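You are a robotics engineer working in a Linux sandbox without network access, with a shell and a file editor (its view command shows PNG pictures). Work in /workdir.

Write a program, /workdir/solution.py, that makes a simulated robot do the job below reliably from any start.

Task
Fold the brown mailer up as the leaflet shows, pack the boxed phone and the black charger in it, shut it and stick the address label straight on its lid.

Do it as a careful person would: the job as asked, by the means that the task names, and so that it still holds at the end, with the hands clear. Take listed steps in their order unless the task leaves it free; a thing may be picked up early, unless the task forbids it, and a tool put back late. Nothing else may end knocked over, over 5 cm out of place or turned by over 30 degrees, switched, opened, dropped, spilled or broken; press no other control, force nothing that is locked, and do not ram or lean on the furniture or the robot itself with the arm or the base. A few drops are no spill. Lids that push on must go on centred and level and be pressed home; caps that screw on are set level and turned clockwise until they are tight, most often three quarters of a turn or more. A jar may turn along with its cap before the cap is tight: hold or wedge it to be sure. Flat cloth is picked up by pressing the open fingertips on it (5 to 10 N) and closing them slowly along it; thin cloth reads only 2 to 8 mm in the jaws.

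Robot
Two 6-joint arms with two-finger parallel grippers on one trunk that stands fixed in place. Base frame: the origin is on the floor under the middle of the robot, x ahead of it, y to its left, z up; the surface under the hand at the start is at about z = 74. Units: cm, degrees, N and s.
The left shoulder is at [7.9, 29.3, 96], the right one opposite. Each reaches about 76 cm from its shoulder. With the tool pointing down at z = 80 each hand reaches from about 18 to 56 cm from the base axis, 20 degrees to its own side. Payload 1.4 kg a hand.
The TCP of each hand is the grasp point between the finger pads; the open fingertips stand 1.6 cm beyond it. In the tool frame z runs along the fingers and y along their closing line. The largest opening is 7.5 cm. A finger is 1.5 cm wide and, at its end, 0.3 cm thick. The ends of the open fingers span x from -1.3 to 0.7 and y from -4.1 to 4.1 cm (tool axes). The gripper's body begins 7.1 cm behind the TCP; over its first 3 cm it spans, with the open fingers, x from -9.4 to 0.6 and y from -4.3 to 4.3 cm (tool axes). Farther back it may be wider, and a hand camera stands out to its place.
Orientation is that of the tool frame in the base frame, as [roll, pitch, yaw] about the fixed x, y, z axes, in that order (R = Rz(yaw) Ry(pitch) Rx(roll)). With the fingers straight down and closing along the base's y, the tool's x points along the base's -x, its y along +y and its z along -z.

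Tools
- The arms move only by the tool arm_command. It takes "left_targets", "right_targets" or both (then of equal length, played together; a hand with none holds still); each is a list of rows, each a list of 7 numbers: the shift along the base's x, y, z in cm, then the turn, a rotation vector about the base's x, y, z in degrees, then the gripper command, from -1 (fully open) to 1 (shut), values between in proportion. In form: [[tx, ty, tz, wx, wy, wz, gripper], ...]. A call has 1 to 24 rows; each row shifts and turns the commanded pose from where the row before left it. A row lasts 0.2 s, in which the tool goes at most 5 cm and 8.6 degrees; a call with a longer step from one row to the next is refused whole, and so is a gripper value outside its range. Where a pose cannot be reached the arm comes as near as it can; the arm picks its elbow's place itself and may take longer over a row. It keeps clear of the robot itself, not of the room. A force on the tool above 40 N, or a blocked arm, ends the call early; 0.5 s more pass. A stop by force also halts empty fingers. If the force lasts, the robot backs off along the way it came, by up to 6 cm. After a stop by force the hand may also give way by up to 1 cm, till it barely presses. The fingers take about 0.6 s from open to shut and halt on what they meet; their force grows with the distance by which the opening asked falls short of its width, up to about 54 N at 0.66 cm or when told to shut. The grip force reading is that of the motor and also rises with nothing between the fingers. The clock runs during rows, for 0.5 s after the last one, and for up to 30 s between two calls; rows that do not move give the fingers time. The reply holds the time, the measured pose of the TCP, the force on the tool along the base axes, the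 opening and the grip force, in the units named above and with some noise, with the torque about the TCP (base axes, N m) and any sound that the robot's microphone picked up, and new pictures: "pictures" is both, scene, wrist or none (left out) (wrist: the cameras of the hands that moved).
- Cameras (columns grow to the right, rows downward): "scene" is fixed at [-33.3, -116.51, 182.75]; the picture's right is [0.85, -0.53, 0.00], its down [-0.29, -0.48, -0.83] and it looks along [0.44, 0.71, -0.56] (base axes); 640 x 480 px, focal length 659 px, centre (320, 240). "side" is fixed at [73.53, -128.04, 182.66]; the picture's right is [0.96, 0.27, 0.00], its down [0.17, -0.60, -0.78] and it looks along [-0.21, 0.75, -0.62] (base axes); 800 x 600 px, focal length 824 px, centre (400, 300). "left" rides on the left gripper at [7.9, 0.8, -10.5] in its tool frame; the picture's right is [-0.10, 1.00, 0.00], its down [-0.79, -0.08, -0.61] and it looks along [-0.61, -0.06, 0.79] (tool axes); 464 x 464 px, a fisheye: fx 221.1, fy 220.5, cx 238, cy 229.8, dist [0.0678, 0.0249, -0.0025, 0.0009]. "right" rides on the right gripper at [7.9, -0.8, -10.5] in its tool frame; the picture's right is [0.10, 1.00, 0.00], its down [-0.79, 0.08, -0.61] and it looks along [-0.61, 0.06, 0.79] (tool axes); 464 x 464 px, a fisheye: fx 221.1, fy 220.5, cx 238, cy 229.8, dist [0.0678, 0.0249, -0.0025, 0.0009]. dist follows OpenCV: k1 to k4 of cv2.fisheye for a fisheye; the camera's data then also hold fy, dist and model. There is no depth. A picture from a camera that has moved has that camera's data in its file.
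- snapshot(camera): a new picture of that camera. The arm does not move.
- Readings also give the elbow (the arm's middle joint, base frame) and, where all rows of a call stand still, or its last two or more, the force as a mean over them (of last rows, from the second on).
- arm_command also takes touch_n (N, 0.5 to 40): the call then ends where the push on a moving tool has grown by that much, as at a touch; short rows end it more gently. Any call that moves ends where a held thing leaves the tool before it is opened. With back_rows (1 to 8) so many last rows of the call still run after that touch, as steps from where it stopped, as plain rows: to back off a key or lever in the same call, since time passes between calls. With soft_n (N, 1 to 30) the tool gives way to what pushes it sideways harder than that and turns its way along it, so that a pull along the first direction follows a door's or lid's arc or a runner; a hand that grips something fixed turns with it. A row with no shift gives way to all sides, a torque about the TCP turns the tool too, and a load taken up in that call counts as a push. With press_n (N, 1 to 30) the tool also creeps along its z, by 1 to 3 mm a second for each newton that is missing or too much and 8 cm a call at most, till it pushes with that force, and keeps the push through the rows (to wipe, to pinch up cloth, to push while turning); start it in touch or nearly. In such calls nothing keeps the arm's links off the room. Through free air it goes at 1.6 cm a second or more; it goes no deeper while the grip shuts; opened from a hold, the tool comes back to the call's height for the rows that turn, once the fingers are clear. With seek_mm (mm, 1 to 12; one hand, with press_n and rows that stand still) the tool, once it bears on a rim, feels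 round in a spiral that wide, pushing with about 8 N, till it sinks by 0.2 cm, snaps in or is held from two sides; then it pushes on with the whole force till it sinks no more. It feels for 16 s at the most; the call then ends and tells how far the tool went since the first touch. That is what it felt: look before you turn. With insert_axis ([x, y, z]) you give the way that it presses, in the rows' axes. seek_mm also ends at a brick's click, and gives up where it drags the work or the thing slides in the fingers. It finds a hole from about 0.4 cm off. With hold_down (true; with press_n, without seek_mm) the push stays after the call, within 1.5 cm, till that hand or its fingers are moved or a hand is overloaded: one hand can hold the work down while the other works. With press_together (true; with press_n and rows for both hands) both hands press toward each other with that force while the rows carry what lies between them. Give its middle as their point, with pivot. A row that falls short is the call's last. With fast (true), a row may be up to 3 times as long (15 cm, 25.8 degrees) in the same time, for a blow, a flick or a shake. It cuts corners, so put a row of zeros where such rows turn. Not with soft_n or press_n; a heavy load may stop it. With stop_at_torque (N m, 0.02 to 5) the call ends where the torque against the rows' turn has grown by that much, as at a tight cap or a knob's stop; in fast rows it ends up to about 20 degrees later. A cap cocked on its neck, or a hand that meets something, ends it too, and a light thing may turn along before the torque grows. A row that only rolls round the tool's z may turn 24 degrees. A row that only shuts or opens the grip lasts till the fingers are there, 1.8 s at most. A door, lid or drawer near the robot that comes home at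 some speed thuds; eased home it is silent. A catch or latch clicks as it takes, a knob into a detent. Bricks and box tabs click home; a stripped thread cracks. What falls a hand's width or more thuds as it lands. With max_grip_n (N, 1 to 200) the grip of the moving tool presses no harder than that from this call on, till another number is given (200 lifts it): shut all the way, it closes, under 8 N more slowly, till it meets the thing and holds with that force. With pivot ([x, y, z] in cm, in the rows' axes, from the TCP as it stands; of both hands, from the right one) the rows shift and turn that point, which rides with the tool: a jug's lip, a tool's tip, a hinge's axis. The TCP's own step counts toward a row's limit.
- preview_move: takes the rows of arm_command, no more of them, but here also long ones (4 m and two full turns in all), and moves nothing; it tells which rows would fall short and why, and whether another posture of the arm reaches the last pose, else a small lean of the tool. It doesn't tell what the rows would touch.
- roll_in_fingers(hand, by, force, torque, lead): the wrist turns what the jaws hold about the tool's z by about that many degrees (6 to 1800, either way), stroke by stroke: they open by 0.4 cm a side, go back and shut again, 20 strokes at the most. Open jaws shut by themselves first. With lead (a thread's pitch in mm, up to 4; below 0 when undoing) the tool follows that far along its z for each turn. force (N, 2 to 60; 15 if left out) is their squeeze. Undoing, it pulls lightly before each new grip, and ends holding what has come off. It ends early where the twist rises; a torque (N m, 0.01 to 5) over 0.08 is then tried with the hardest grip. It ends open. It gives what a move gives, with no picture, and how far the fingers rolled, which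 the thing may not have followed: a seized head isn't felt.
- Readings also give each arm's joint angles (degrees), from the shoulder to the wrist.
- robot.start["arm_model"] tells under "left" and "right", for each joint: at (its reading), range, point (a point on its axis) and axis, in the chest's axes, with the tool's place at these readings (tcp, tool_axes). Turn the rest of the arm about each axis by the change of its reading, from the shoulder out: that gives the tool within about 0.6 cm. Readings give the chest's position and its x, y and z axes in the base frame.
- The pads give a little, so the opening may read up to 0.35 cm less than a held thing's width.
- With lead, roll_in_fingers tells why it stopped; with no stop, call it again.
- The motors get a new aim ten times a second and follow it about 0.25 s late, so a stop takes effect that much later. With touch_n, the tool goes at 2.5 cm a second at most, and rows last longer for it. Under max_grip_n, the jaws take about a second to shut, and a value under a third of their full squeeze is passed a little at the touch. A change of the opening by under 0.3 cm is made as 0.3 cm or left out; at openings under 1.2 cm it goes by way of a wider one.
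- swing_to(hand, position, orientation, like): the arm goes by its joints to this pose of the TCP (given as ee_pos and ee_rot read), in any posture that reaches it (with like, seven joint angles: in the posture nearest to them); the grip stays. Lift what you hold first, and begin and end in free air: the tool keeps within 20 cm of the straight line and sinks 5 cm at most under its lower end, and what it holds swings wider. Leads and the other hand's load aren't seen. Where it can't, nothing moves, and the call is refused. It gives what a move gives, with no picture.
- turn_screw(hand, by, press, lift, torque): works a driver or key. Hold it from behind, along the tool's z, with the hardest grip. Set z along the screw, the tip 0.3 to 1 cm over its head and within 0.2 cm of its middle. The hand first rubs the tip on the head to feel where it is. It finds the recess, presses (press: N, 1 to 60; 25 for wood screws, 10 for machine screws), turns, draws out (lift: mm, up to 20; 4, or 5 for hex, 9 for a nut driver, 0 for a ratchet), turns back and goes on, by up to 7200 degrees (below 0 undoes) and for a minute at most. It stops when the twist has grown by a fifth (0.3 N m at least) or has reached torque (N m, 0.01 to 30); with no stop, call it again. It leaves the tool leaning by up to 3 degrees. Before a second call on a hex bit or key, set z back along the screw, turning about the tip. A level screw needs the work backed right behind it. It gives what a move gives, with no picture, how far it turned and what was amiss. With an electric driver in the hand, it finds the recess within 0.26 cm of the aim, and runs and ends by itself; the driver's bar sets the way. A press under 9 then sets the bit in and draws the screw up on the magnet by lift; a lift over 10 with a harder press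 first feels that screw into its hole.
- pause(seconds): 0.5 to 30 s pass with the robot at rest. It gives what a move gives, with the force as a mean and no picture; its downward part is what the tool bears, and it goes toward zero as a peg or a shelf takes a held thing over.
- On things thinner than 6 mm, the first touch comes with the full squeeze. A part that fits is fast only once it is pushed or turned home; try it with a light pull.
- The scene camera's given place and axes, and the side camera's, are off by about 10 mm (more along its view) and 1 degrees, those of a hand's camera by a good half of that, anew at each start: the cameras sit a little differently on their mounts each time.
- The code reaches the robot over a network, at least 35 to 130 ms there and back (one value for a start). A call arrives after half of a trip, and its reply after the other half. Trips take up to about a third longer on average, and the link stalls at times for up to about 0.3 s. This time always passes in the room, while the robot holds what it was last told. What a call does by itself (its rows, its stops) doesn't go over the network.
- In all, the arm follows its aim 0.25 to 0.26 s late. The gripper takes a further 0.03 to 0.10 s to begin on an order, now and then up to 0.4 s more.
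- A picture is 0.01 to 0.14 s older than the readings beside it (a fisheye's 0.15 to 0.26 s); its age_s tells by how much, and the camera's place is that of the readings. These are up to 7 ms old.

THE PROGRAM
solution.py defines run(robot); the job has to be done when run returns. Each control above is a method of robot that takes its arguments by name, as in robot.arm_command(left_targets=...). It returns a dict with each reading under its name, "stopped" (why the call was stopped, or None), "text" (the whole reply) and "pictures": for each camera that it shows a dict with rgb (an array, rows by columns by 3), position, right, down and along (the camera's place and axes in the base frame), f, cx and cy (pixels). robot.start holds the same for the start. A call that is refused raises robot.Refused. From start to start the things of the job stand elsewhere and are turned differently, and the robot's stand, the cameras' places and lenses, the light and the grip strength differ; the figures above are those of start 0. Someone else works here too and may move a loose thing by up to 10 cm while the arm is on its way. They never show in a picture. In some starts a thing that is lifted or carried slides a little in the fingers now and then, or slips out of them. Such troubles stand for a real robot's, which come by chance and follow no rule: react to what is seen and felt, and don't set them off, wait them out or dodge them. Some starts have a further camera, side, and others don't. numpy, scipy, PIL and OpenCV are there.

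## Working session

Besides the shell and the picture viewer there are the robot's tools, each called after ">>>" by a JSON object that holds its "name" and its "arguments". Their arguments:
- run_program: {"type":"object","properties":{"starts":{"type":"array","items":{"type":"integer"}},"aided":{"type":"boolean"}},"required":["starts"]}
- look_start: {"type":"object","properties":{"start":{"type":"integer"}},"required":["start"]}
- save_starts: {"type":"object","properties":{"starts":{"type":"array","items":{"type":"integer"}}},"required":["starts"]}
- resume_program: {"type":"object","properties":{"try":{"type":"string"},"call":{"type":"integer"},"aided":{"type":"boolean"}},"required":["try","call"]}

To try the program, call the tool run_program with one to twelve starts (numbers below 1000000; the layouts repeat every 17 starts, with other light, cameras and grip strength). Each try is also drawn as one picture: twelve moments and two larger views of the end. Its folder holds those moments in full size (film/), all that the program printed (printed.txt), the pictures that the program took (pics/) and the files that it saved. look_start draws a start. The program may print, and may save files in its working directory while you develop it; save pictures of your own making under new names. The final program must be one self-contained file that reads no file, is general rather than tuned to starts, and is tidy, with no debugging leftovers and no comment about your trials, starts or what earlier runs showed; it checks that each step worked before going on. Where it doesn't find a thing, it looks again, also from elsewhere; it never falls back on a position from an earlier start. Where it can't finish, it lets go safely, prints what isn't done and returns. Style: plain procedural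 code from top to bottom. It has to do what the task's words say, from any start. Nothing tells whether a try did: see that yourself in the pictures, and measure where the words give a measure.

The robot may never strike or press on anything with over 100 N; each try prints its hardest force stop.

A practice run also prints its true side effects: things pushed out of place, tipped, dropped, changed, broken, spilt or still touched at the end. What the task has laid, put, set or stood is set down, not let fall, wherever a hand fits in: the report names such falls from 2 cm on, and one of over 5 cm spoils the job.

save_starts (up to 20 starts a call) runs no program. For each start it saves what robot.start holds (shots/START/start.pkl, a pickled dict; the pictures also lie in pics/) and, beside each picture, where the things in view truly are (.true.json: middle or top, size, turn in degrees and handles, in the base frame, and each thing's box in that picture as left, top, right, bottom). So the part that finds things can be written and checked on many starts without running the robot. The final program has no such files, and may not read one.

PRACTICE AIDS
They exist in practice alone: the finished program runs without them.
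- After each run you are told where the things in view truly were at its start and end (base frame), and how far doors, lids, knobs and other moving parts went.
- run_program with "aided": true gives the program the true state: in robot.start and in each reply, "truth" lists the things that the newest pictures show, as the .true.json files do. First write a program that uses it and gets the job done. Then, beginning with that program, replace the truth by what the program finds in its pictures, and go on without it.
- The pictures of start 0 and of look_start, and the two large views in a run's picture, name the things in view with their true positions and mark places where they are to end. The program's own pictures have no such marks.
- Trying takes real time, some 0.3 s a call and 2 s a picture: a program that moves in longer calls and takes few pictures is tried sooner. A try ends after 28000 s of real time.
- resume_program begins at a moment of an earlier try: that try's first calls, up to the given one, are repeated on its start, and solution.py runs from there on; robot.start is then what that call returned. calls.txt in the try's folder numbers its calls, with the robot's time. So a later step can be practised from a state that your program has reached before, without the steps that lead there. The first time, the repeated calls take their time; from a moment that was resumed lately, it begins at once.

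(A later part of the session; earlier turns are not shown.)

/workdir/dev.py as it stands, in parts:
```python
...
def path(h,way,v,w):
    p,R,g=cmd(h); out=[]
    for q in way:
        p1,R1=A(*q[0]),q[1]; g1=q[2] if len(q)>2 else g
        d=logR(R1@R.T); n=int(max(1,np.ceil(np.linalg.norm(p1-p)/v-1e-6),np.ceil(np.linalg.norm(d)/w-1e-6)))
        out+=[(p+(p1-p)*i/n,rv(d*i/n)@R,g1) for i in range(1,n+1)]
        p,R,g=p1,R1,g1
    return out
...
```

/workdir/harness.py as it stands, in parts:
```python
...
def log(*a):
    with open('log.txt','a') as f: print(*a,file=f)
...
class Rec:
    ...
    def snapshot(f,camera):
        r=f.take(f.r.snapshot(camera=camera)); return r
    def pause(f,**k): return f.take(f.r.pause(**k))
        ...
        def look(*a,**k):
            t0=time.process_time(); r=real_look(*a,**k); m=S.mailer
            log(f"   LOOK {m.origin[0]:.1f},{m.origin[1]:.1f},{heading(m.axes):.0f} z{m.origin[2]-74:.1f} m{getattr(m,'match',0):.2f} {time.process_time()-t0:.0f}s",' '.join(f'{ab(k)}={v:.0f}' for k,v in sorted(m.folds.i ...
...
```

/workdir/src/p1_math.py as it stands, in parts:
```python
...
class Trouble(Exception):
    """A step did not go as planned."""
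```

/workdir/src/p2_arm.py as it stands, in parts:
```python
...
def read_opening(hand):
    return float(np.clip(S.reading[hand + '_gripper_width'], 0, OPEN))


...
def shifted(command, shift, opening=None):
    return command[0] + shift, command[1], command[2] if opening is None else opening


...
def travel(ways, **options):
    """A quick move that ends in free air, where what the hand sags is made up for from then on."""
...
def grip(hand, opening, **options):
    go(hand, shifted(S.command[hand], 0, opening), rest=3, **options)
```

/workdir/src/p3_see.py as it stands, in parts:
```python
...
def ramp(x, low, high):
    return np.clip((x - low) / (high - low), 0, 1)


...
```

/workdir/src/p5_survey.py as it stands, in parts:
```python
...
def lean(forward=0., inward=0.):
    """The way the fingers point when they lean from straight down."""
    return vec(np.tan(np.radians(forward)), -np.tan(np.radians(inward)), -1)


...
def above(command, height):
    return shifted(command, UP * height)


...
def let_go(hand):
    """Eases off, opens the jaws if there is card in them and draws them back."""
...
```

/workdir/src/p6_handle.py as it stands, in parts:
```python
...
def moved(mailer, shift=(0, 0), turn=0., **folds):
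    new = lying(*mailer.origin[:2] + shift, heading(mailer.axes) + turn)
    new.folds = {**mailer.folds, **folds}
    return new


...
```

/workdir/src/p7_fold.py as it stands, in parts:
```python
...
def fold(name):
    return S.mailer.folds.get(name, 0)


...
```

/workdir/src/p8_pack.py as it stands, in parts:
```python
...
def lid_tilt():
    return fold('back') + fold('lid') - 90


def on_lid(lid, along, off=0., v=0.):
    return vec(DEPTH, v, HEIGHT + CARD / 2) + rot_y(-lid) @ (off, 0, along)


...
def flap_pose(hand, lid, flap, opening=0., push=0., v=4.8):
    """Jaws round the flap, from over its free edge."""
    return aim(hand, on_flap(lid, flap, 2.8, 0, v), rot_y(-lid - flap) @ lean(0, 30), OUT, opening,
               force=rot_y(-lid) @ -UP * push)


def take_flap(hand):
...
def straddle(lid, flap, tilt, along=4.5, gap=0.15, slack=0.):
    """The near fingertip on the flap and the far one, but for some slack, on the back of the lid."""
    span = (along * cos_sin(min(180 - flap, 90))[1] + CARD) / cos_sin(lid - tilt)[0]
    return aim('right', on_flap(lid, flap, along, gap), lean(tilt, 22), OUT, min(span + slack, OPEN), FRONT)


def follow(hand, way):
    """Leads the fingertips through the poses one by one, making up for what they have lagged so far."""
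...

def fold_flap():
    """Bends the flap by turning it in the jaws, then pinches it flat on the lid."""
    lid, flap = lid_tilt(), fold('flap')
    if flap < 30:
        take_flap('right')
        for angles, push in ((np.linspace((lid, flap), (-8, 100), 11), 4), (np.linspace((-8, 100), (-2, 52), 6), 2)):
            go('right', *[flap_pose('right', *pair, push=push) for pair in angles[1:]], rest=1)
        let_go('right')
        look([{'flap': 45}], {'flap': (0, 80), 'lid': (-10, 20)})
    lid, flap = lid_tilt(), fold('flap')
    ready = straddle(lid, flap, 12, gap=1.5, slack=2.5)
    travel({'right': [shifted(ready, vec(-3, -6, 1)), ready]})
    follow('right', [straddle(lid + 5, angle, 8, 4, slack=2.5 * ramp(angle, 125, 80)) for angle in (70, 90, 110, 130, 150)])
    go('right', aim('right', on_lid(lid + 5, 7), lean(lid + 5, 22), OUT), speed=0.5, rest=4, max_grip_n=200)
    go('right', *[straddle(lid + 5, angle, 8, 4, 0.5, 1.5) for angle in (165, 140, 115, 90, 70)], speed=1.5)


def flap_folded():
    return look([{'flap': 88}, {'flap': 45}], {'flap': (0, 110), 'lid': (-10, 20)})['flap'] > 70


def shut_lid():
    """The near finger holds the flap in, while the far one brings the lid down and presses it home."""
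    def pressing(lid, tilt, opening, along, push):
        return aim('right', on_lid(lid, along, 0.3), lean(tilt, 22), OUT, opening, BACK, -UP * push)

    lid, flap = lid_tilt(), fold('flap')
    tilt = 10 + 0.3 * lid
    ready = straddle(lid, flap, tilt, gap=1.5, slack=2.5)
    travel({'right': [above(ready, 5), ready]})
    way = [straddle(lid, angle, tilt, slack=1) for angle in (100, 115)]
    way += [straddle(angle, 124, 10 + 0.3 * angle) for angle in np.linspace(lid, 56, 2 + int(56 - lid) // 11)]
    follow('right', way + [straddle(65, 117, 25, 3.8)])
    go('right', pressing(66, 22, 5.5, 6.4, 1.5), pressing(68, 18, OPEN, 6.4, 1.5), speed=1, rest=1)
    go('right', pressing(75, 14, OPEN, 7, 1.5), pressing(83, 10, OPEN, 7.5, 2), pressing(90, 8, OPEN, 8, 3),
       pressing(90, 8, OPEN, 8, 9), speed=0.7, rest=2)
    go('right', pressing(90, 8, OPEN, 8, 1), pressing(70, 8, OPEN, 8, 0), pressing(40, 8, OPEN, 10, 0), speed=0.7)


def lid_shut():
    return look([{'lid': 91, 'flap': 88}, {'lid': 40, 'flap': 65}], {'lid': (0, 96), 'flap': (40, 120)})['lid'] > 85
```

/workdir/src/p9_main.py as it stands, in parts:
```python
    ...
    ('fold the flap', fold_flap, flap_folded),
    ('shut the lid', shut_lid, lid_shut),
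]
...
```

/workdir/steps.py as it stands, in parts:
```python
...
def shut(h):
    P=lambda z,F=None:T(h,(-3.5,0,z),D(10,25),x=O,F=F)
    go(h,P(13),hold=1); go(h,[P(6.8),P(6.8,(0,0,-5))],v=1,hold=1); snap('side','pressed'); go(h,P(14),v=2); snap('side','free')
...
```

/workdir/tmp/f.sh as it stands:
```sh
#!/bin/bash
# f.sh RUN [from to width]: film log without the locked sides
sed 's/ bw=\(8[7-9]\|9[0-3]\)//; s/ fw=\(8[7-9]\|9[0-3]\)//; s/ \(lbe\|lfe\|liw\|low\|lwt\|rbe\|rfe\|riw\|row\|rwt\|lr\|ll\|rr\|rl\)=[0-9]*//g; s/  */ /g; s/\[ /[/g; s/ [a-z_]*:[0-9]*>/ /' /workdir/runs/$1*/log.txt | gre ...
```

>>> {"name": "resume_program", "arguments": {"try": "098_start19", "call": 614, "aided": true}}

```text
start 19: the program ran to its end; ended at 823 s after 56 calls; force stops 0; side effects: none; picture: runs/100_start19/film.png
truly, at the start (base frame, cm): brown mailer middle [29.8, 4.7, 74.1], turned -93.0 degrees; boxed phone middle [43.1, -32.0, 74.8], turned 93.0 degrees; brown mailer inside top [30.2, 4.7, 74.3], turned -93.0 degrees; black charger middle [24.7, -30.6, 75.0], turned 38.0 degrees; address label middle [39.6, 27.2, 81.5], turned -55.0 degrees; brown mailer right inner wall middle [28.8, -15.5, 74.1], turned to 0.0 degrees (shut 90.0, open 0.0); brown mailer right wall top middle [29.0, -12.0, 74.1], turned to 0.0 degrees (shut 90.0, open 0.0); brown mailer right back ear middle [37.7, -7.6, 74.1], turned to 0.0 degrees (shut 90.0, open 0.0); brown mailer front wall middle [21.1, 5.1, 74.1], turned to 0.0 degrees (shut 90.0, open 0.0); brown mailer right outer wall middle [29.2, -8.4, 74.1], turned to -0.0 degrees (shut 90.0, open 0.0); brown mailer right lid wing middle [46.4, -7.2, 74.1], turned to 0.0 degrees (shut 90.0, open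 0.0); brown mailer left front ear middle [21.8, 17.0, 74.1], turned to -0.0 degrees (shut 90.0, open 0.0); brown mailer left outer wall middle [30.4, 17.8, 74.1], turned to -0.0 degrees (shut 90.0, open 0.0); brown mailer back wall middle [38.4, 4.3, 74.1], turned to -0.0 degrees (shut 90.0, open 0.0); brown mailer right front ear middle [20.7, -6.8, 74.1], turned to -0.0 degrees (shut 90.0, open 0.0); brown mailer left wall top middle [30.5, 21.4, 74.1], turned to 0.0 degrees (shut 90.0, open 0.0)
truly, at the end (base frame, cm): brown mailer middle [37.1, -2.6, 74.1], turned -91.0 degrees; boxed phone middle [38.1, -2.5, 75.1], turned 90.0 degrees; black charger middle [37.4, -2.0, 77.0], turned 86.0 degrees; address label middle [39.6, 27.2, 81.5], turned -55.0 degrees; brown mailer right lid wing middle [36.6, -11.2, 82.2], turned to 92.7 degrees (shut 90.0, open 0.0); brown mailer left lid wing middle [37.0, 6.2, 82.2], turned to 88.2 degrees (shut 90.0, open 0.0); brown mailer right wall top middle [36.9, -12.1, 80.7], turned to 80.2 degrees (shut 90.0, open 0.0); brown mailer left wall top middle [37.3, 6.9, 80.7], turned to 81.2 degrees (shut 90.0, open 0.0); brown mailer right outer wall middle [36.9, -12.5, 77.4], turned to 89.7 degrees (shut 90.0, open 0.0); brown mailer left outer wall middle [37.3, 7.2, 77.4], turned to 89.6 degrees (shut 90.0, open 0.0); brown mailer tuck flap middle [32.0, -2.5, 85.8], turned to 75.6 degrees (shut 90.0, open 0.0); brown mailer lid middle [38.4, -2.6, 84.1], turned to 48.4 degrees (shut 90.0, open 0.0); label feeder middle [42.6, 29.3, 77.7], turned -55.0 degrees; brown mailer front wall middle [31.8, -2.5, 77.4], turned to 90.8 degrees (shut 90.0, open 0.0); leaflet middle [71.9, 3.4, 87.3], turned -87.0 degrees
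truly, parts that move: brown mailer right inner wall turns from 90 (shut) to 0 (open) degrees: 0 at the start, 0 to 99.2 on the way, 99.1 at the end; brown mailer right wall top turns from 90 (shut) to 0 (open) degrees: 0 at the start, 0 to 80.2 on the way, 80.2 at the end; brown mailer right back ear turns from 90 (shut) to 0 (open) degrees: 0 at the start, 0 to 0 on the way, 0 at the end; brown mailer front wall turns from 90 (shut) to 0 (open) degrees: 0 at the start, 0 to 91.2 on the way, 90.8 at the end; brown mailer right outer wall turns from 90 (shut) to 0 (open) degrees: -0 at the start, -0 to 89.7 on the way, 89.7 at the end; brown mailer right lid wing turns from 90 (shut) to 0 (open) degrees: 0 at the start, 0 to 92.8 on the way, 92.7 at the end; brown mailer left front ear turns from 90 (shut) to 0 (open) degrees: -0 at the start, -0 to -0 on the way, -0 at the end; brown mailer left outer wall turns from 90 (shut) to 0 (open) degrees: -0 at the start, -0 to 89.6 on the way, 89.6 at the end
TROUBLE  end
end  M(37.1,-2.6,-1,t0) bw=91 fw=91 l=48 lbe=90 lfe=90 liw=98 llw=88 low=90 lwt=81 rbe=90 rfe=90 riw=99 rlw=93 row=90 rwt=80 tf=76
```

```bash
cd /workdir; tmp/f.sh 100 | sed 's/L\[[^R]*R/R/'
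```

```text
resumed 16 0.0
#615 fold_flap:120 R[7.1 -0.2 22.3] w7.42 g0 F[-4 -3 -2] M(37.9,-2.7,-1,t0) llw=87 rlw=93 tf=46
#617 follow:104 R[4.8 -0.1 19.1] w6.83 g0 F[3 2 3] M(37.9,-2.7,-1,t0) l=6 llw=87 rlw=93 tf=63
#619 follow:104 R[3.9 -0.1 18. ] w6.22 g0 F[2 0 4] M(37.9,-2.7,-1,t0) l=8 llw=87 rlw=93 tf=79
#621 follow:104 R[3.2 -0.1 16.5] w4.92 g0 F[1 2 6] M(37.9,-2.7,-1,t0) l=10 llw=87 rlw=93 tf=102
#623 follow:104 R[3.2 -0.1 15.3] w3.33 g0 F[0 -1 6] M(37.9,-2.7,-1,t0) l=9 llw=87 rlw=93 tf=125
#625 follow:104 R[3.9 -0.1 14.8] w2.12 g2 F[-1 -2 6] M(37.9,-2.7,-1,t0) l=6 llw=87 rlw=93 tf=145
#627 fold_flap:122 R[4.7 -0.1 14.8] w0.50 g59 F[-4 -2 2] M(37.9,-2.6,-1,t0) l=5 llw=87 rlw=93 tf=172
#629 fold_flap:123 R[3.8 -0.3 18.3] w5.85 g0 F[-1 -1 -1] M(38.0,-2.6,-1,t0) llw=87 rlw=93 tf=96
 LOOK 38.3,-2.6,-1 z0.0 m0.66 2s bk=89 flap=96 lw=90 lw=88 rw=91 rw=93 | T M(38.0,-2.6,-1,t0) fw=90 llw=87 rlw=93 tf=95
True
#636 shut_lid:138 R[4.4 0.2 19.3] w7.30 g0 F[1 1 1] M(38.0,-2.6,-1,t0) llw=87 rlw=93 tf=95
#638 follow:104 R[3.8 0.1 17. ] w5.80 g0 F[0 -1 1] M(38.0,-2.6,-1,t0) llw=87 rlw=93 tf=101
#640 follow:104 R[3.8 0.1 16.2] w5.40 g0 F[0 -1 2] M(38.0,-2.6,-1,t0) llw=87 rlw=93 tf=111
#642 follow:104 R[3.8 0. 15.6] w4.10 g0 F[0 0 2] M(38.0,-2.6,-1,t0) llw=87 rlw=93 tf=122
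#644 follow:104 R[2.5 -0.1 14. ] w4.00 g1 F[2 0 0] M(38.0,-2.6,-1,t0) l=8 llw=87 rlw=93 tf=132
#646 follow:104 R[1.7 -0.2 13.8] w4.03 g1 F[2 0 0] M(37.9,-2.6,-1,t0) l=13 llw=87 rlw=93 tf=131
#648 follow:104 R[0.9 -0.2 13.3] w4.05 g2 F[4 0 2] M(37.9,-2.6,-1,t0) l=19 llw=87 rlw=93 tf=129
#650 follow:104 R[-0.1 -0.3 12.3] w4.05 g2 F[4 0 4] M(37.9,-2.6,-1,t0) l=28 llw=87 rlw=93 tf=129
#652 follow:104 R[-1.1 -0.4 11. ] w4.38 g2 F[2 -1 4] M(37.9,-2.6,-1,t0) l=40 llw=88 rlw=93 tf=125
#654 follow:104 R[-1.8 -0.4 9.7] w4.47 g2 F[1 0 4] M(37.8,-2.6,-1,t0) l=51 llw=88 rlw=93 tf=122
#656 follow:104 R[-2.3 -0.3 8.5] w4.80 g1 F[-2 -1 5] M(37.8,-2.6,-1,t0) l=63 llw=88 rlw=93 tf=114
#658 shut_lid:142 R[-3. -0.4 8.8] w7.50 g0 F[-1 -1 1] M(37.7,-2.6,-1,t0) l=54 llw=88 rlw=93 tf=95
#660 shut_lid:143 R[-4.9 -0.3 6.6] w7.50 g0 F[3 1 8] M(37.3,-2.6,-1,t0) l=84 llw=89 rlw=93 tf=70
#662 shut_lid:145 R[-4.7 0.3 13.3] w7.50 g0 F[0 0 -2] M(37.1,-2.6,-1,t0) l=48 llw=88 rlw=93 tf=76
 LOOK 37.5,-2.5,-1 z0.0 m0.68 2s bk=90 flap=75 lw=90 lw=89 lid=50 rw=90 rw=91 | T M(37.1,-2.6,-1,t0) fw=91 l=48 llw=88 rlw=93 tf=76
False
TROUBLE end run:97|lead:5
```

```bash
cd /workdir; python - <<'E'
p='/workdir/src/p8_pack.py'; s=open(p).read()
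a=s.index("    follow('right', way + [straddle(65"); b=s.index("def lid_shut():")
s=s[:a]+'''    way += [straddle(66, 116, 25, 3.8), straddle(74, 108, 25, 2.9)]
    follow('right', way + [pressing(79, 18, 6, 7), pressing(83, 12, OPEN, 7.5), pressing(89, 8, OPEN, 8)])
    go('right', pressing(90, 8, OPEN, 8, 9), speed=0.7, rest=2)
    go('right', pressing(90, 8, OPEN, 8), pressing(70, 8, OPEN, 8), pressing(40, 8, OPEN, 10), speed=0.7)


'''+s[b:]
s=s.replace("def pressing(lid, tilt, opening, along, push):","def pressing(lid, tilt, opening, along, push=0.):")
open(p,'w').write(s)
E
cat > solution.py <<'E'
import sys; sys.path.insert(0,'/workdir')
import harness, pickle
from harness import *
def lead():
    fold_flap(); log(flap_folded()); shut_lid(); log(lid_shut()); S.robot.pause(seconds=20); S.robot.snapshot(camera='side'); raise Trouble('end')
def run(robot): harness.run(robot, film=(16,), resume='098_start19', lead=lead)
E
```

```text
(no output)
```

>>> {"name": "resume_program", "arguments": {"try": "098_start19", "call": 614, "aided": true}}

```text
start 19: the program ran to its end; ended at 825 s after 62 calls; force stops 0; side effects: none; picture: runs/101_start19/film.png
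truly, at the start (base frame, cm): brown mailer middle [29.8, 4.7, 74.1], turned -93.0 degrees; boxed phone middle [43.1, -32.0, 74.8], turned 93.0 degrees; brown mailer inside top [30.2, 4.7, 74.3], turned -93.0 degrees; black charger middle [24.7, -30.6, 75.0], turned 38.0 degrees; address label middle [39.6, 27.2, 81.5], turned -55.0 degrees; brown mailer right inner wall middle [28.8, -15.5, 74.1], turned to 0.0 degrees (shut 90.0, open 0.0); brown mailer right wall top middle [29.0, -12.0, 74.1], turned to 0.0 degrees (shut 90.0, open 0.0); brown mailer right back ear middle [37.7, -7.6, 74.1], turned to 0.0 degrees (shut 90.0, open 0.0); brown mailer front wall middle [21.1, 5.1, 74.1], turned to 0.0 degrees (shut 90.0, open 0.0); brown mailer right outer wall middle [29.2, -8.4, 74.1], turned to -0.0 degrees (shut 90.0, open 0.0); brown mailer right lid wing middle [46.4, -7.2, 74.1], turned to 0.0 degrees (shut 90.0, open 0.0); brown mailer left front ear middle [21.8, 17.0, 74.1], turned to -0.0 degrees (shut 90.0, open 0.0); brown mailer left outer wall middle [30.4, 17.8, 74.1], turned to -0.0 degrees (shut 90.0, open 0.0); brown mailer back wall middle [38.4, 4.3, 74.1], turned to -0.0 degrees (shut 90.0, open 0.0); brown mailer right front ear middle [20.7, -6.8, 74.1], turned to -0.0 degrees (shut 90.0, open 0.0); brown mailer left wall top middle [30.5, 21.4, 74.1], turned to 0.0 degrees (shut 90.0, open 0.0)
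truly, at the end (base frame, cm): brown mailer middle [35.3, -3.1, 74.1], turned -91.0 degrees; address label middle [39.6, 27.2, 81.5], turned -55.0 degrees; brown mailer right wall top middle [35.1, -12.6, 80.7], turned to 80.3 degrees (shut 90.0, open 0.0); brown mailer left wall top middle [35.6, 6.4, 80.7], turned to 81.3 degrees (shut 90.0, open 0.0); brown mailer right lid wing middle [34.7, -11.7, 80.0], turned to 92.7 degrees (shut 90.0, open 0.0); brown mailer left lid wing middle [35.1, 5.7, 80.0], turned to 88.7 degrees (shut 90.0, open 0.0); brown mailer right outer wall middle [35.1, -12.9, 77.4], turned to 89.7 degrees (shut 90.0, open 0.0); brown mailer left outer wall middle [35.6, 6.8, 77.4], turned to 89.6 degrees (shut 90.0, open 0.0); brown mailer left inner wall middle [35.6, 6.0, 77.6], turned to 98.0 degrees (shut 90.0, open 0.0); brown mailer lid middle [35.6, -3.1, 82.2], turned to 71.1 degrees (shut 90.0, open 0.0); brown mailer tuck flap middle [30.4, -3.0, 80.9], turned to 103.3 degrees (shut 90.0, open 0.0); label feeder middle [42.6, 29.3, 77.7], turned -55.0 degrees; brown mailer front wall middle [29.9, -3.0, 77.4], turned to 89.3 degrees (shut 90.0, open 0.0); brown mailer back wall middle [40.7, -3.2, 77.4], turned to 91.2 degrees (shut 90.0, open 0.0); leaflet middle [71.9, 3.4, 87.3], turned -87.0 degrees
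truly, parts that move: brown mailer right inner wall turns from 90 (shut) to 0 (open) degrees: 0 at the start, 0 to 99.2 on the way, 99 at the end; brown mailer right wall top turns from 90 (shut) to 0 (open) degrees: 0 at the start, 0 to 80.3 on the way, 80.3 at the end; brown mailer right back ear turns from 90 (shut) to 0 (open) degrees: 0 at the start, 0 to 0 on the way, 0 at the end; brown mailer front wall turns from 90 (shut) to 0 (open) degrees: 0 at the start, 0 to 89.6 on the way, 89.3 at the end; brown mailer right outer wall turns from 90 (shut) to 0 (open) degrees: -0 at the start, -0 to 89.7 on the way, 89.7 at the end; brown mailer right lid wing turns from 90 (shut) to 0 (open) degrees: 0 at the start, 0 to 92.8 on the way, 92.7 at the end; brown mailer left front ear turns from 90 (shut) to 0 (open) degrees: -0 at the start, -0 to -0 on the way, -0 at the end; brown mailer left outer wall turns from 90 (shut) to 0 (open) degrees: -0 at the start, -0 to 89.6 on the way, 89.6 at the end
TROUBLE  end
end  M(35.3,-3.1,-1,t0) bw=91 fw=89 l=71 lbe=90 lfe=90 liw=98 llw=89 low=90 lwt=81 rbe=90 rfe=90 riw=99 rlw=93 row=90 rwt=80 tf=103
```

```bash
cd /workdir; tmp/f.sh 101 16 | sed 's/L\[[^R]*R/R/'
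```

```text
#644 follow:104 R[2.7 -0.2 14.3] w4.10 g1 F[3 1 1] M(38.0,-2.7,-1,t0) l=7 llw=87 rlw=93 tf=129
#646 follow:104 R[1.8 -0.2 14. ] w4.12 g1 F[3 1 1] M(38.0,-2.7,-1,t0) l=13 llw=87 rlw=93 tf=128
#648 follow:104 R[0.8 -0.3 13.3] w4.10 g1 F[3 0 2] M(37.8,-2.6,-1,t0) l=19 llw=87 rlw=93 tf=128
#650 follow:104 R[0. -0.4 12.4] w4.12 g2 F[3 -1 4] M(37.8,-2.6,-1,t0) l=27 llw=87 rlw=93 tf=129
#652 follow:104 R[-1.1 -0.5 11. ] w3.45 g3 F[1 0 4] M(37.6,-2.5,-1,t0) l=39 llw=88 rlw=93 tf=127
#654 follow:104 R[-1.6 -0.5 9.9] w4.45 g2 F[1 0 5] M(37.6,-2.5,-1,t0) l=48 llw=88 rlw=93 tf=126
#656 follow:104 R[-2.2 -0.3 8.5] w4.78 g2 F[0 0 4] M(37.5,-2.5,-1,t0) l=60 llw=88 rlw=93 tf=120
#658 follow:104 R[-2.4 -0.4 8.2] w4.47 g2 F[2 1 4] M(37.4,-2.5,-1,t0) l=64 llw=89 rlw=93 tf=123
#660 follow:104 R[-4. 0.1 7.1] w6.00 g2 F[1 1 2] M(36.6,-2.8,-1,t0) l=74 llw=89 rlw=93 tf=102
#662 follow:104 R[-5.4 0.3 6.8] w7.50 g0 F[1 1 1] M(36.0,-3.1,-1,t0) l=79 llw=89 rlw=93 tf=99
#664 follow:104 R[-6.1 0.3 6.7] w7.50 g0 F[0 -1 3] M(35.4,-3.1,-1,t0) l=82 llw=89 rlw=93 tf=96
#666 shut_lid:143 R[-6.3 0.4 6.1] w7.50 g0 F[-1 0 7] M(35.3,-3.1,-1,t0) l=92 llw=89 rlw=93 tf=95
#668 shut_lid:144 R[-4.8 0.2 13.4] w7.50 g0 F[0 -1 -2] M(35.3,-3.1,-1,t0) l=71 llw=89 rlw=93 tf=103
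 LOOK 35.7,-3.0,-1 z0.0 m0.63 2s bk=88 flap=102 lw=98 lw=89 lid=76 rw=90 rw=89 | T M(35.3,-3.1,-1,t0) fw=89 l=71 llw=89 rlw=93 tf=103
False
TROUBLE end run:97|lead:5
```

```bash
cd /workdir
python - <<'E'
p='/workdir/src/p8_pack.py'; s=open(p).read()
a=s.index("def fold_flap():"); b=s.index("def lid_shut():")
s=s[:a]+'''def fold_flap():
    """Turns the flap in the jaws, no further than needed: its spring is what will keep the lid shut."""
    lid, flap = lid_tilt(), fold('flap')
    take_flap('right')
    for angles, push in ((np.linspace((lid, flap), (-8, 100), 11), 4), (np.linspace((-8, 100), (-2, 52), 6), 2)):
        go('right', *[flap_pose('right', *pair, push=push) for pair in angles[1:]], rest=1)
    let_go('right')


def flap_folded():
    return look([{'flap': 45}], {'flap': (0, 80), 'lid': (-10, 20)})['flap'] > 30


def shut_lid(tuck=120):
    """The near finger holds the flap in, while the far one brings the lid down and presses it home."""
    def pressing(lid, tilt, opening, along, push=0.):
        return aim('right', on_lid(lid, along, 0.3), lean(tilt, 22), OUT, opening, BACK, -UP * push)

    lid, flap = lid_tilt(), fold('flap')
    ready = straddle(lid, flap, 12 + 0.25 * lid, gap=1.5, slack=2.5)
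    travel({'right': [shifted(ready, vec(-3, -6, 1)), ready]})
    lid = np.clip(lid, 5, 46)
    way = [straddle(lid, angle, 10 + 0.3 * lid, slack=2.5 * ramp(angle, 115, 80)) for angle in (70, 90, 105)]
    way += [straddle(angle, 108, 10 + 0.3 * angle) for angle in np.arange(lid + 10, 44, 11)]
    way += [straddle(48, tuck - 3, 24), straddle(55, tuck, 26), straddle(62, tuck, 27), straddle(70, 112, 25, 3.4)]
    follow('right', way + [pressing(76, 18, 6.2, 6), pressing(82, 12, OPEN, 6), pressing(89, 8, OPEN, 6)])
    go('right', pressing(90, 8, OPEN, 6, 9), speed=0.7, rest=2)
    go('right', pressing(90, 8, OPEN, 6), pressing(70, 8, OPEN, 6), pressing(40, 8, OPEN, 8), speed=0.7)


'''+s[b:]
open(p,'w').write(s)
E
cat > solution.py <<'E'
import sys; sys.path.insert(0,'/workdir')
import harness, pickle
from harness import *
def lead():
    shut_lid(126); log(lid_shut()); S.robot.pause(seconds=20); S.robot.snapshot(camera='side'); raise Trouble('end')
def run(robot): harness.run(robot, film=(16,), resume='098_start19', lead=lead)
E
```

```text
(no output)
```

>>> {"name": "resume_program", "arguments": {"try": "098_start19", "call": 614, "aided": true}}

```text
start 19: the program ran to its end; ended at 799 s after 39 calls; force stops 0; side effects: none; picture: runs/102_start19/film.png
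truly, at the start (base frame, cm): brown mailer middle [29.8, 4.7, 74.1], turned -93.0 degrees; boxed phone middle [43.1, -32.0, 74.8], turned 93.0 degrees; brown mailer inside top [30.2, 4.7, 74.3], turned -93.0 degrees; black charger middle [24.7, -30.6, 75.0], turned 38.0 degrees; address label middle [39.6, 27.2, 81.5], turned -55.0 degrees; brown mailer right inner wall middle [28.8, -15.5, 74.1], turned to 0.0 degrees (shut 90.0, open 0.0); brown mailer right wall top middle [29.0, -12.0, 74.1], turned to 0.0 degrees (shut 90.0, open 0.0); brown mailer right back ear middle [37.7, -7.6, 74.1], turned to 0.0 degrees (shut 90.0, open 0.0); brown mailer front wall middle [21.1, 5.1, 74.1], turned to 0.0 degrees (shut 90.0, open 0.0); brown mailer right outer wall middle [29.2, -8.4, 74.1], turned to -0.0 degrees (shut 90.0, open 0.0); brown mailer right lid wing middle [46.4, -7.2, 74.1], turned to 0.0 degrees (shut 90.0, open 0.0); brown mailer left front ear middle [21.8, 17.0, 74.1], turned to -0.0 degrees (shut 90.0, open 0.0); brown mailer left outer wall middle [30.4, 17.8, 74.1], turned to -0.0 degrees (shut 90.0, open 0.0); brown mailer back wall middle [38.4, 4.3, 74.1], turned to -0.0 degrees (shut 90.0, open 0.0); brown mailer right front ear middle [20.7, -6.8, 74.1], turned to -0.0 degrees (shut 90.0, open 0.0); brown mailer left wall top middle [30.5, 21.4, 74.1], turned to 0.0 degrees (shut 90.0, open 0.0)
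truly, at the end (base frame, cm): address label middle [39.6, 27.2, 81.5], turned -55.0 degrees; brown mailer right wall top middle [37.8, -12.7, 80.7], turned to 80.1 degrees (shut 90.0, open 0.0); brown mailer left wall top middle [38.6, 6.3, 80.7], turned to 81.2 degrees (shut 90.0, open 0.0); brown mailer right lid wing middle [37.9, -11.8, 78.0], turned to 92.7 degrees (shut 90.0, open 0.0); brown mailer right outer wall middle [37.7, -13.1, 77.4], turned to 89.7 degrees (shut 90.0, open 0.0); brown mailer right inner wall middle [37.8, -12.4, 77.6], turned to 99.1 degrees (shut 90.0, open 0.0); brown mailer left lid wing middle [38.8, 5.5, 78.0], turned to 89.1 degrees (shut 90.0, open 0.0); brown mailer left outer wall middle [38.7, 6.6, 77.4], turned to 89.6 degrees (shut 90.0, open 0.0); brown mailer left inner wall middle [38.6, 5.9, 77.6], turned to 98.1 degrees (shut 90.0, open 0.0); brown mailer lid middle [38.2, -3.2, 80.4], turned to 91.5 degrees (shut 90.0, open 0.0); label feeder middle [42.6, 29.3, 77.7], turned -55.0 degrees; brown mailer front wall middle [32.8, -3.0, 77.4], turned to 89.3 degrees (shut 90.0, open 0.0); brown mailer tuck flap middle [33.1, -3.0, 77.3], turned to 88.1 degrees (shut 90.0, open 0.0); brown mailer back wall middle [43.5, -3.5, 77.4], turned to 91.1 degrees (shut 90.0, open 0.0); leaflet middle [71.9, 3.4, 87.3], turned -87.0 degrees
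truly, parts that move: brown mailer right inner wall turns from 90 (shut) to 0 (open) degrees: 0 at the start, 0 to 99.2 on the way, 99.1 at the end; brown mailer right wall top turns from 90 (shut) to 0 (open) degrees: 0 at the start, 0 to 80.1 on the way, 80.1 at the end; brown mailer right back ear turns from 90 (shut) to 0 (open) degrees: 0 at the start, 0 to 0 on the way, 0 at the end; brown mailer front wall turns from 90 (shut) to 0 (open) degrees: 0 at the start, 0 to 89.5 on the way, 89.3 at the end; brown mailer right outer wall turns from 90 (shut) to 0 (open) degrees: -0 at the start, -0 to 89.7 on the way, 89.7 at the end; brown mailer right lid wing turns from 90 (shut) to 0 (open) degrees: 0 at the start, 0 to 92.8 on the way, 92.7 at the end; brown mailer left front ear turns from 90 (shut) to 0 (open) degrees: -0 at the start, -0 to -0 on the way, -0 at the end; brown mailer left outer wall turns from 90 (shut) to 0 (open) degrees: -0 at the start, -0 to 89.6 on the way, 89.6 at the end
TROUBLE  end
end  M(38.2,-3.2,-3,t0) bw=91 fw=89 l=92 lbe=90 lfe=90 liw=98 llw=89 low=90 lwt=81 rbe=90 rfe=90 riw=99 rlw=93 row=90 rwt=80 tf=88
```

```bash
cd /workdir; tmp/f.sh 102 | sed 's/L\[[^R]*R/R/'
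```

```text
resumed 16 0.0
#615 shut_lid:129 R[7.1 -0.2 22.2] w7.42 g0 F[-3 -2 -2] M(37.9,-2.7,-1,t0) llw=87 rlw=93 tf=46
#617 follow:104 R[4.2 -0.2 19.4] w7.42 g0 F[2 2 3] M(37.9,-2.7,-1,t0) l=8 llw=87 rlw=93 tf=64
#619 follow:104 R[3.5 -0.2 18.1] w6.62 g0 F[1 0 3] M(37.9,-2.7,-1,t0) l=8 llw=87 rlw=93 tf=81
#621 follow:104 R[2.9 -0.2 16.6] w5.42 g0 F[1 2 5] M(37.9,-2.7,-1,t0) l=10 llw=87 rlw=93 tf=99
#623 follow:104 R[1.3 -0.2 15.3] w4.62 g0 F[2 1 5] M(37.9,-2.7,-1,t0) l=18 llw=87 rlw=93 tf=107
#625 follow:104 R[-0.6 -0.2 13.5] w4.62 g0 F[2 1 3] M(37.9,-2.7,-1,t0) l=31 llw=87 rlw=93 tf=107
#627 follow:104 R[-1.6 -0.1 12.1] w4.62 g0 F[1 1 2] M(37.9,-2.7,-1,t0) l=39 llw=88 rlw=93 tf=106
#629 follow:104 R[-1.3 -0.1 11. ] w4.38 g1 F[-2 0 5] M(38.1,-2.6,-1,t0) l=45 llw=88 rlw=93 tf=116
#631 follow:104 R[-0.7 -0.4 10.1] w4.40 g3 F[-3 0 6] M(39.1,-2.4,-3,t0) l=52 llw=88 rlw=93 tf=116
#633 follow:104 R[-1. -0.4 8.4] w4.83 g1 F[-1 0 5] M(39.7,-2.5,-3,t0) l=66 llw=89 rlw=93 tf=105
#635 follow:104 R[-1.3 -0.6 8.1] w4.83 g1 F[3 2 4] M(39.7,-2.5,-3,t0) l=69 llw=89 rlw=93 tf=104
#637 follow:104 R[-3.4 0.4 6.6] w6.22 g1 F[1 0 1] M(38.5,-3.1,-2,t0) l=82 llw=89 rlw=93 tf=97
#639 follow:104 R[-4.6 0.7 6.6] w7.50 g0 F[0 -1 0] M(38.2,-3.2,-3,t0) l=84 llw=89 rlw=93 tf=96
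#641 follow:104 R[-4.7 0.7 6.5] w7.50 g0 F[-1 -2 1] M(38.2,-3.2,-3,t0) l=87 llw=89 rlw=93 tf=92
#643 shut_lid:135 R[-4.7 0.8 6.1] w7.50 g0 F[-2 -2 10] M(38.2,-3.2,-3,t0) l=91 llw=89 rlw=93 tf=88
#645 shut_lid:136 R[-3.5 0.2 11.8] w7.50 g0 F[-1 -1 -2] M(38.2,-3.2,-3,t0) l=92 llw=89 rlw=93 tf=88
 LOOK 38.5,-3.1,-2 z0.0 m0.70 1s bk=89 flap=107 lw=90 lw=87 lid=91 rw=91 rw=92 | T M(38.2,-3.2,-3,t0) fw=89 l=92 llw=89 rlw=93 tf=88
True
TROUBLE end run:97|lead:5
```

```bash
cd /workdir; python - <<'E'
p='/workdir/src/p8_pack.py'; s=open(p).read()
a=s.index("def shut_lid(tuck=120):")
s=s[:a]+'''def tuck_flap(tuck=126):
    """The jaws straddle the flap's crease and squeeze the flap in while they bring the lid down."""
    lid, flap = lid_tilt(), fold('flap')
    ready = straddle(lid, flap, 12 + 0.25 * lid, gap=1.5, slack=2.5)
    travel({'right': [shifted(ready, vec(-3, -6, 1)), ready]})
    lid = np.clip(lid, 5, 42)
    way = [straddle(lid, angle, 8 + 0.25 * lid, slack=2.5 * ramp(angle, 115, 80)) for angle in (70, 90, 106)]
    way += [straddle(angle, 110, 8 + 0.25 * angle, 5) for angle in np.linspace(lid, 42, 2 + int(42 - lid) // 13)[1:]]
    follow('right', way + [straddle(46, tuck - 4, 21, 4.8), straddle(53, tuck, 26, 4.4), straddle(61, tuck, 30, 3.9),
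                           straddle(70, tuck - 6, 32, 3.1)])
    grip('right', read_opening('right') + 1)
    go('right', shifted(S.command['right'], -S.command['right'][1][:, 2] * 5), speed=2)


def flap_tucked():
    folds = look([{'lid': 70, 'flap': 104}, {'lid': 38, 'flap': 58}], {'lid': (20, 92), 'flap': (40, 112)})
    return folds['lid'] > 58 and folds['flap'] + folds['lid'] > 158


def shut_lid():
    def pose(lid, push=0.):
        return aim('right', on_lid(lid, 8.5, 0.3), lean(15, 22), OUT, force=-UP * push)

    lid = lid_tilt()
    travel({'right': [above(pose(lid - 15), 6), pose(lid - 15)]})
    go('right', pose(lid), pose((lid + 90) / 2, 2), pose(90, 4), pose(90, 9), speed=0.7, rest=2)
    go('right', pose(90), pose(70), speed=0.7)


def lid_shut():
    return look([{'lid': 91, 'flap': 88}], {'lid': (60, 96)})['lid'] > 86
'''
open(p,'w').write(s)
p='/workdir/src/p9_main.py'; s=open(p).read()
s=s.replace("    ('shut the lid',","    ('tuck the flap in', tuck_flap, flap_tucked),\n    ('shut the lid',")
open(p,'w').write(s)
E
cat > tmp/tuck.py <<'E'
import sys
du,dz,tuck=sys.argv[1:4]
open('/workdir/solution.py','w').write(f'''import sys; sys.path.insert(0,'/workdir')
import harness, pickle
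from harness import *
def lead():
    for k in range(3):
        S.mailer=moved(S.mailer,({du},0)); S.error['right'][8]-={dz}
        tuck_flap({tuck}); S.error['right'][8]+={dz}
        if flap_tucked(): break
    shut_lid(); log(lid_shut()); S.robot.pause(seconds=20); S.robot.snapshot(camera='side'); raise Trouble('end')
def run(robot): harness.run(robot, film=(16,), resume='098_start19', lead=lead)
''')
E
cat > tmp/tl.sh <<'E'
#!/bin/bash
python - $1 <<'P'
import sys,re,glob
for l in open(glob.glob(f'/workdir/runs/{sys.argv[1]}*/log.txt')[0]):
    if 'LOOK' in l: print('\nLOOK',re.sub(r' (l[a-z]+|r[a-z]+|b[kw]|fw)=\d+',lambda m:m[0] if m[1]=='lid' else '',l.strip()[5:]))
    elif l[0]=='#' and re.search('follow|tuck_flap|shut_lid',l.split()[1].split('>')[-1]):
        g=lambda k:(re.search(rf' {k}=(\d+)',l) or [0,0])[1]
        m=re.search(r'M\(([-\d.]+),[-\d.]+,(-?\d+)',l); w=re.findall(r'w([\d.]+) g(\d+)',l)[-1]
        print(f"({g('l')},{g('tf')} x{m[1]} w{w[0][:3]} g{w[1]})",end=' ')
    elif l[0]!='#': print(l.strip()[:100])
P
E
chmod +x tmp/tl.sh; python tmp/tuck.py 0 0 126
```

```text
(no output)
```

>>> {"name": "resume_program", "arguments": {"try": "098_start19", "call": 614, "aided": true}}

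```text
start 19: the program ran to its end; ended at 881 s after 98 calls; force stops 0; side effects: none; picture: runs/103_start19/film.png
truly, at the start (base frame, cm): brown mailer middle [29.8, 4.7, 74.1], turned -93.0 degrees; boxed phone middle [43.1, -32.0, 74.8], turned 93.0 degrees; brown mailer inside top [30.2, 4.7, 74.3], turned -93.0 degrees; black charger middle [24.7, -30.6, 75.0], turned 38.0 degrees; address label middle [39.6, 27.2, 81.5], turned -55.0 degrees; brown mailer right inner wall middle [28.8, -15.5, 74.1], turned to 0.0 degrees (shut 90.0, open 0.0); brown mailer right wall top middle [29.0, -12.0, 74.1], turned to 0.0 degrees (shut 90.0, open 0.0); brown mailer right back ear middle [37.7, -7.6, 74.1], turned to 0.0 degrees (shut 90.0, open 0.0); brown mailer front wall middle [21.1, 5.1, 74.1], turned to 0.0 degrees (shut 90.0, open 0.0); brown mailer right outer wall middle [29.2, -8.4, 74.1], turned to -0.0 degrees (shut 90.0, open 0.0); brown mailer right lid wing middle [46.4, -7.2, 74.1], turned to 0.0 degrees (shut 90.0, open 0.0); brown mailer left front ear middle [21.8, 17.0, 74.1], turned to -0.0 degrees (shut 90.0, open 0.0); brown mailer left outer wall middle [30.4, 17.8, 74.1], turned to -0.0 degrees (shut 90.0, open 0.0); brown mailer back wall middle [38.4, 4.3, 74.1], turned to -0.0 degrees (shut 90.0, open 0.0); brown mailer right front ear middle [20.7, -6.8, 74.1], turned to -0.0 degrees (shut 90.0, open 0.0); brown mailer left wall top middle [30.5, 21.4, 74.1], turned to 0.0 degrees (shut 90.0, open 0.0)
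truly, at the end (base frame, cm): brown mailer middle [34.9, -5.4, 74.1], turned -93.0 degrees; boxed phone middle [35.3, -5.4, 75.1], turned 88.0 degrees; black charger middle [34.6, -4.8, 77.0], turned 85.0 degrees; address label middle [39.6, 27.2, 81.5], turned -55.0 degrees; brown mailer left lid wing middle [35.0, 3.4, 82.0], turned to 88.3 degrees (shut 90.0, open 0.0); brown mailer right lid wing middle [34.1, -14.0, 82.0], turned to 92.5 degrees (shut 90.0, open 0.0); brown mailer left wall top middle [35.4, 4.1, 80.7], turned to 81.4 degrees (shut 90.0, open 0.0); brown mailer right wall top middle [34.4, -14.9, 80.7], turned to 80.6 degrees (shut 90.0, open 0.0); brown mailer left outer wall middle [35.4, 4.4, 77.4], turned to 89.6 degrees (shut 90.0, open 0.0); brown mailer right outer wall middle [34.3, -15.3, 77.4], turned to 89.7 degrees (shut 90.0, open 0.0); brown mailer tuck flap middle [29.2, -5.1, 86.0], turned to 60.3 degrees (shut 90.0, open 0.0); brown mailer lid middle [36.0, -5.5, 83.9], turned to 50.5 degrees (shut 90.0, open 0.0); brown mailer front wall middle [29.5, -5.1, 77.4], turned to 90.8 degrees (shut 90.0, open 0.0); label feeder middle [42.6, 29.3, 77.7], turned -55.0 degrees; leaflet middle [71.9, 3.4, 87.3], turned -87.0 degrees
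truly, parts that move: brown mailer right inner wall turns from 90 (shut) to 0 (open) degrees: 0 at the start, 0 to 99.2 on the way, 98.7 at the end; brown mailer right wall top turns from 90 (shut) to 0 (open) degrees: 0 at the start, 0 to 80.6 on the way, 80.6 at the end; brown mailer right back ear turns from 90 (shut) to 0 (open) degrees: 0 at the start, 0 to 0 on the way, 0 at the end; brown mailer front wall turns from 90 (shut) to 0 (open) degrees: 0 at the start, 0 to 91.2 on the way, 90.8 at the end; brown mailer right outer wall turns from 90 (shut) to 0 (open) degrees: -0 at the start, -0 to 89.7 on the way, 89.7 at the end; brown mailer right lid wing turns from 90 (shut) to 0 (open) degrees: 0 at the start, 0 to 92.8 on the way, 92.5 at the end; brown mailer left front ear turns from 90 (shut) to 0 (open) degrees: -0 at the start, -0 to -0 on the way, -0 at the end; brown mailer left outer wall turns from 90 (shut) to 0 (open) degrees: -0 at the start, -0 to 89.6 on the way, 89.6 at the end
TROUBLE  end
end  M(34.9,-5.4,-3,t0) bw=91 fw=91 l=50 lbe=90 lfe=90 liw=98 llw=88 low=90 lwt=81 rbe=90 rfe=90 riw=99 rlw=92 row=90 rwt=81 tf=60
```

```bash
cd /workdir; tmp/tl.sh 103;  python tmp/tuck.py -0.6 0.5 126
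```

```text
resumed 16 0.0
(0,46 x37.9 w7.4 g0) (7,64 x37.9 w7.4 g0) (8,82 x37.9 w6.6 g0) (10,100 x37.9 w5.2 g0) (25,107 x37.9 w4.9 g0) (38,105 x37.9 w5.2 g0) (42,108 x38.0 w5.5 g0) (43,117 x38.3 w4.8 g1) (50,125 x38.2 w4.3 g2) (56,130 x38.2 w3.9 g3) (58,132 x38.0 w3.7 g1) (55,122 x38.3 w4.7 g1) (41,93 x37.0 w4.7 g1) 
LOOK 37.4,-3.4,-2 z0.0 m0.63 1s flap=78 lid=32 | T M(37.1,-3.5,-3,t0) l=31 tf=75
(31,75 x37.1 w7.4 g0) (31,75 x37.1 w7.4 g0) (32,82 x37.1 w6.8 g1) (36,97 x37.2 w5.4 g0) (48,104 x37.2 w5.4 g1) (50,115 x37.2 w4.9 g0) (53,124 x37.7 w4.1 g2) (57,127 x37.7 w3.9 g2) (61,129 x37.0 w3.6 g4) (58,120 x37.4 w4.6 g0) (43,85 x36.6 w4.6 g0) 
LOOK 36.9,-4.1,-3 z0.1 m0.63 1s flap=80 lid=33 | T M(36.7,-4.2,-3,t0) l=32 tf=76
(32,76 x36.7 w7.4 g0) (32,76 x36.7 w7.4 g0) (32,82 x36.7 w6.8 g0) (36,97 x36.7 w5.4 g0) (46,104 x36.7 w5.4 g0) (49,112 x37.2 w4.8 g0) (54,120 x37.2 w4.3 g2) (58,126 x37.2 w3.8 g3) (62,125 x36.9 w3.8 g3) (60,115 x37.0 w4.8 g1) (49,92 x34.8 w4.8 g0) 
LOOK 35.2,-5.3,-2 z0.1 m0.66 2s flap=77 lid=37 | T M(34.9,-5.4,-3,t0) l=35 tf=76
(35,76 x34.9 w0.0 g46) (86,54 x34.9 w0.0 g45) (71,60 x34.9 w0.0 g45) 
LOOK 35.1,-5.4,-3 z0.1 m0.52 18s flap=74 lid=58 | T M(34.9,-5.4,-3,t0) l=50 tf=60
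False
TROUBLE end run:97|lead:9
```

>>> {"name": "resume_program", "arguments": {"try": "098_start19", "call": 614, "aided": true}}

```text
start 19: the program ran to its end; ended at 810 s after 44 calls; force stops 0; side effects: none; picture: runs/104_start19/film.png
truly, at the start (base frame, cm): brown mailer middle [29.8, 4.7, 74.1], turned -93.0 degrees; boxed phone middle [43.1, -32.0, 74.8], turned 93.0 degrees; brown mailer inside top [30.2, 4.7, 74.3], turned -93.0 degrees; black charger middle [24.7, -30.6, 75.0], turned 38.0 degrees; address label middle [39.6, 27.2, 81.5], turned -55.0 degrees; brown mailer right inner wall middle [28.8, -15.5, 74.1], turned to 0.0 degrees (shut 90.0, open 0.0); brown mailer right wall top middle [29.0, -12.0, 74.1], turned to 0.0 degrees (shut 90.0, open 0.0); brown mailer right back ear middle [37.7, -7.6, 74.1], turned to 0.0 degrees (shut 90.0, open 0.0); brown mailer front wall middle [21.1, 5.1, 74.1], turned to 0.0 degrees (shut 90.0, open 0.0); brown mailer right outer wall middle [29.2, -8.4, 74.1], turned to -0.0 degrees (shut 90.0, open 0.0); brown mailer right lid wing middle [46.4, -7.2, 74.1], turned to 0.0 degrees (shut 90.0, open 0.0); brown mailer left front ear middle [21.8, 17.0, 74.1], turned to -0.0 degrees (shut 90.0, open 0.0); brown mailer left outer wall middle [30.4, 17.8, 74.1], turned to -0.0 degrees (shut 90.0, open 0.0); brown mailer back wall middle [38.4, 4.3, 74.1], turned to -0.0 degrees (shut 90.0, open 0.0); brown mailer right front ear middle [20.7, -6.8, 74.1], turned to -0.0 degrees (shut 90.0, open 0.0); brown mailer left wall top middle [30.5, 21.4, 74.1], turned to 0.0 degrees (shut 90.0, open 0.0)
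truly, at the end (base frame, cm): address label middle [39.6, 27.2, 81.5], turned -55.0 degrees; brown mailer left wall top middle [39.3, 6.8, 80.7], turned to 81.2 degrees (shut 90.0, open 0.0); brown mailer right wall top middle [38.8, -12.2, 80.7], turned to 80.2 degrees (shut 90.0, open 0.0); brown mailer left lid wing middle [39.4, 6.1, 78.0], turned to 89.1 degrees (shut 90.0, open 0.0); brown mailer left outer wall middle [39.3, 7.2, 77.4], turned to 89.6 degrees (shut 90.0, open 0.0); brown mailer right outer wall middle [38.8, -12.5, 77.4], turned to 89.7 degrees (shut 90.0, open 0.0); brown mailer right lid wing middle [38.9, -11.3, 78.0], turned to 92.7 degrees (shut 90.0, open 0.0); brown mailer left inner wall middle [39.3, 6.5, 77.6], turned to 98.1 degrees (shut 90.0, open 0.0); brown mailer right inner wall middle [38.8, -11.8, 77.6], turned to 99.0 degrees (shut 90.0, open 0.0); brown mailer lid middle [39.1, -2.7, 80.4], turned to 91.4 degrees (shut 90.0, open 0.0); label feeder middle [42.6, 29.3, 77.7], turned -55.0 degrees; brown mailer front wall middle [33.6, -2.5, 77.4], turned to 89.3 degrees (shut 90.0, open 0.0); brown mailer tuck flap middle [33.9, -2.5, 77.3], turned to 88.2 degrees (shut 90.0, open 0.0); brown mailer back wall middle [44.4, -2.8, 77.4], turned to 91.1 degrees (shut 90.0, open 0.0); leaflet middle [71.9, 3.4, 87.3], turned -87.0 degrees
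truly, parts that move: brown mailer right inner wall turns from 90 (shut) to 0 (open) degrees: 0 at the start, 0 to 99.2 on the way, 99 at the end; brown mailer right wall top turns from 90 (shut) to 0 (open) degrees: 0 at the start, 0 to 80.2 on the way, 80.2 at the end; brown mailer right back ear turns from 90 (shut) to 0 (open) degrees: 0 at the start, 0 to 0 on the way, 0 at the end; brown mailer front wall turns from 90 (shut) to 0 (open) degrees: 0 at the start, 0 to 90.7 on the way, 89.3 at the end; brown mailer right outer wall turns from 90 (shut) to 0 (open) degrees: -0 at the start, -0 to 89.7 on the way, 89.7 at the end; brown mailer right lid wing turns from 90 (shut) to 0 (open) degrees: 0 at the start, 0 to 92.8 on the way, 92.7 at the end; brown mailer left front ear turns from 90 (shut) to 0 (open) degrees: -0 at the start, -0 to -0 on the way, -0 at the end; brown mailer left outer wall turns from 90 (shut) to 0 (open) degrees: -0 at the start, -0 to 89.6 on the way, 89.6 at the end
TROUBLE  end
end  M(39.0,-2.7,-2,t0) bw=91 fw=89 l=91 lbe=90 lfe=90 liw=98 llw=89 low=90 lwt=81 rbe=90 rfe=90 riw=99 rlw=93 row=90 rwt=80 tf=88
```

```bash
cd /workdir; tmp/tl.sh 104;  python tmp/tuck.py 0.6 -0.5 130
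```

```text
resumed 16 0.0
(0,46 x37.9 w7.4 g0) (7,63 x37.9 w7.4 g0) (9,77 x37.9 w6.6 g0) (8,93 x37.9 w5.2 g0) (19,100 x37.9 w4.9 g0) (34,98 x37.9 w5.2 g0) (46,95 x37.9 w5.5 g0) (49,98 x38.5 w4.8 g2) (55,101 x39.1 w4.3 g2) (56,104 x39.2 w3.8 g3) (70,104 x39.2 w3.8 g1) (70,104 x39.2 w4.8 g1) (70,104 x39.0 w4.8 g0) 
LOOK 39.5,-2.9,-2 z-0.0 m0.58 2s flap=101 lid=70 | T M(39.0,-2.7,-2,t0) l=70 tf=104
(70,104 x39.0 w0.0 g45) (91,88 x39.0 w0.0 g46) (91,88 x39.0 w0.0 g46) 
LOOK 39.2,-2.6,-1 z0.0 m0.68 1s flap=99 lid=92 | T M(39.0,-2.7,-2,t0) l=91 tf=88
True
TROUBLE end run:97|lead:9
```

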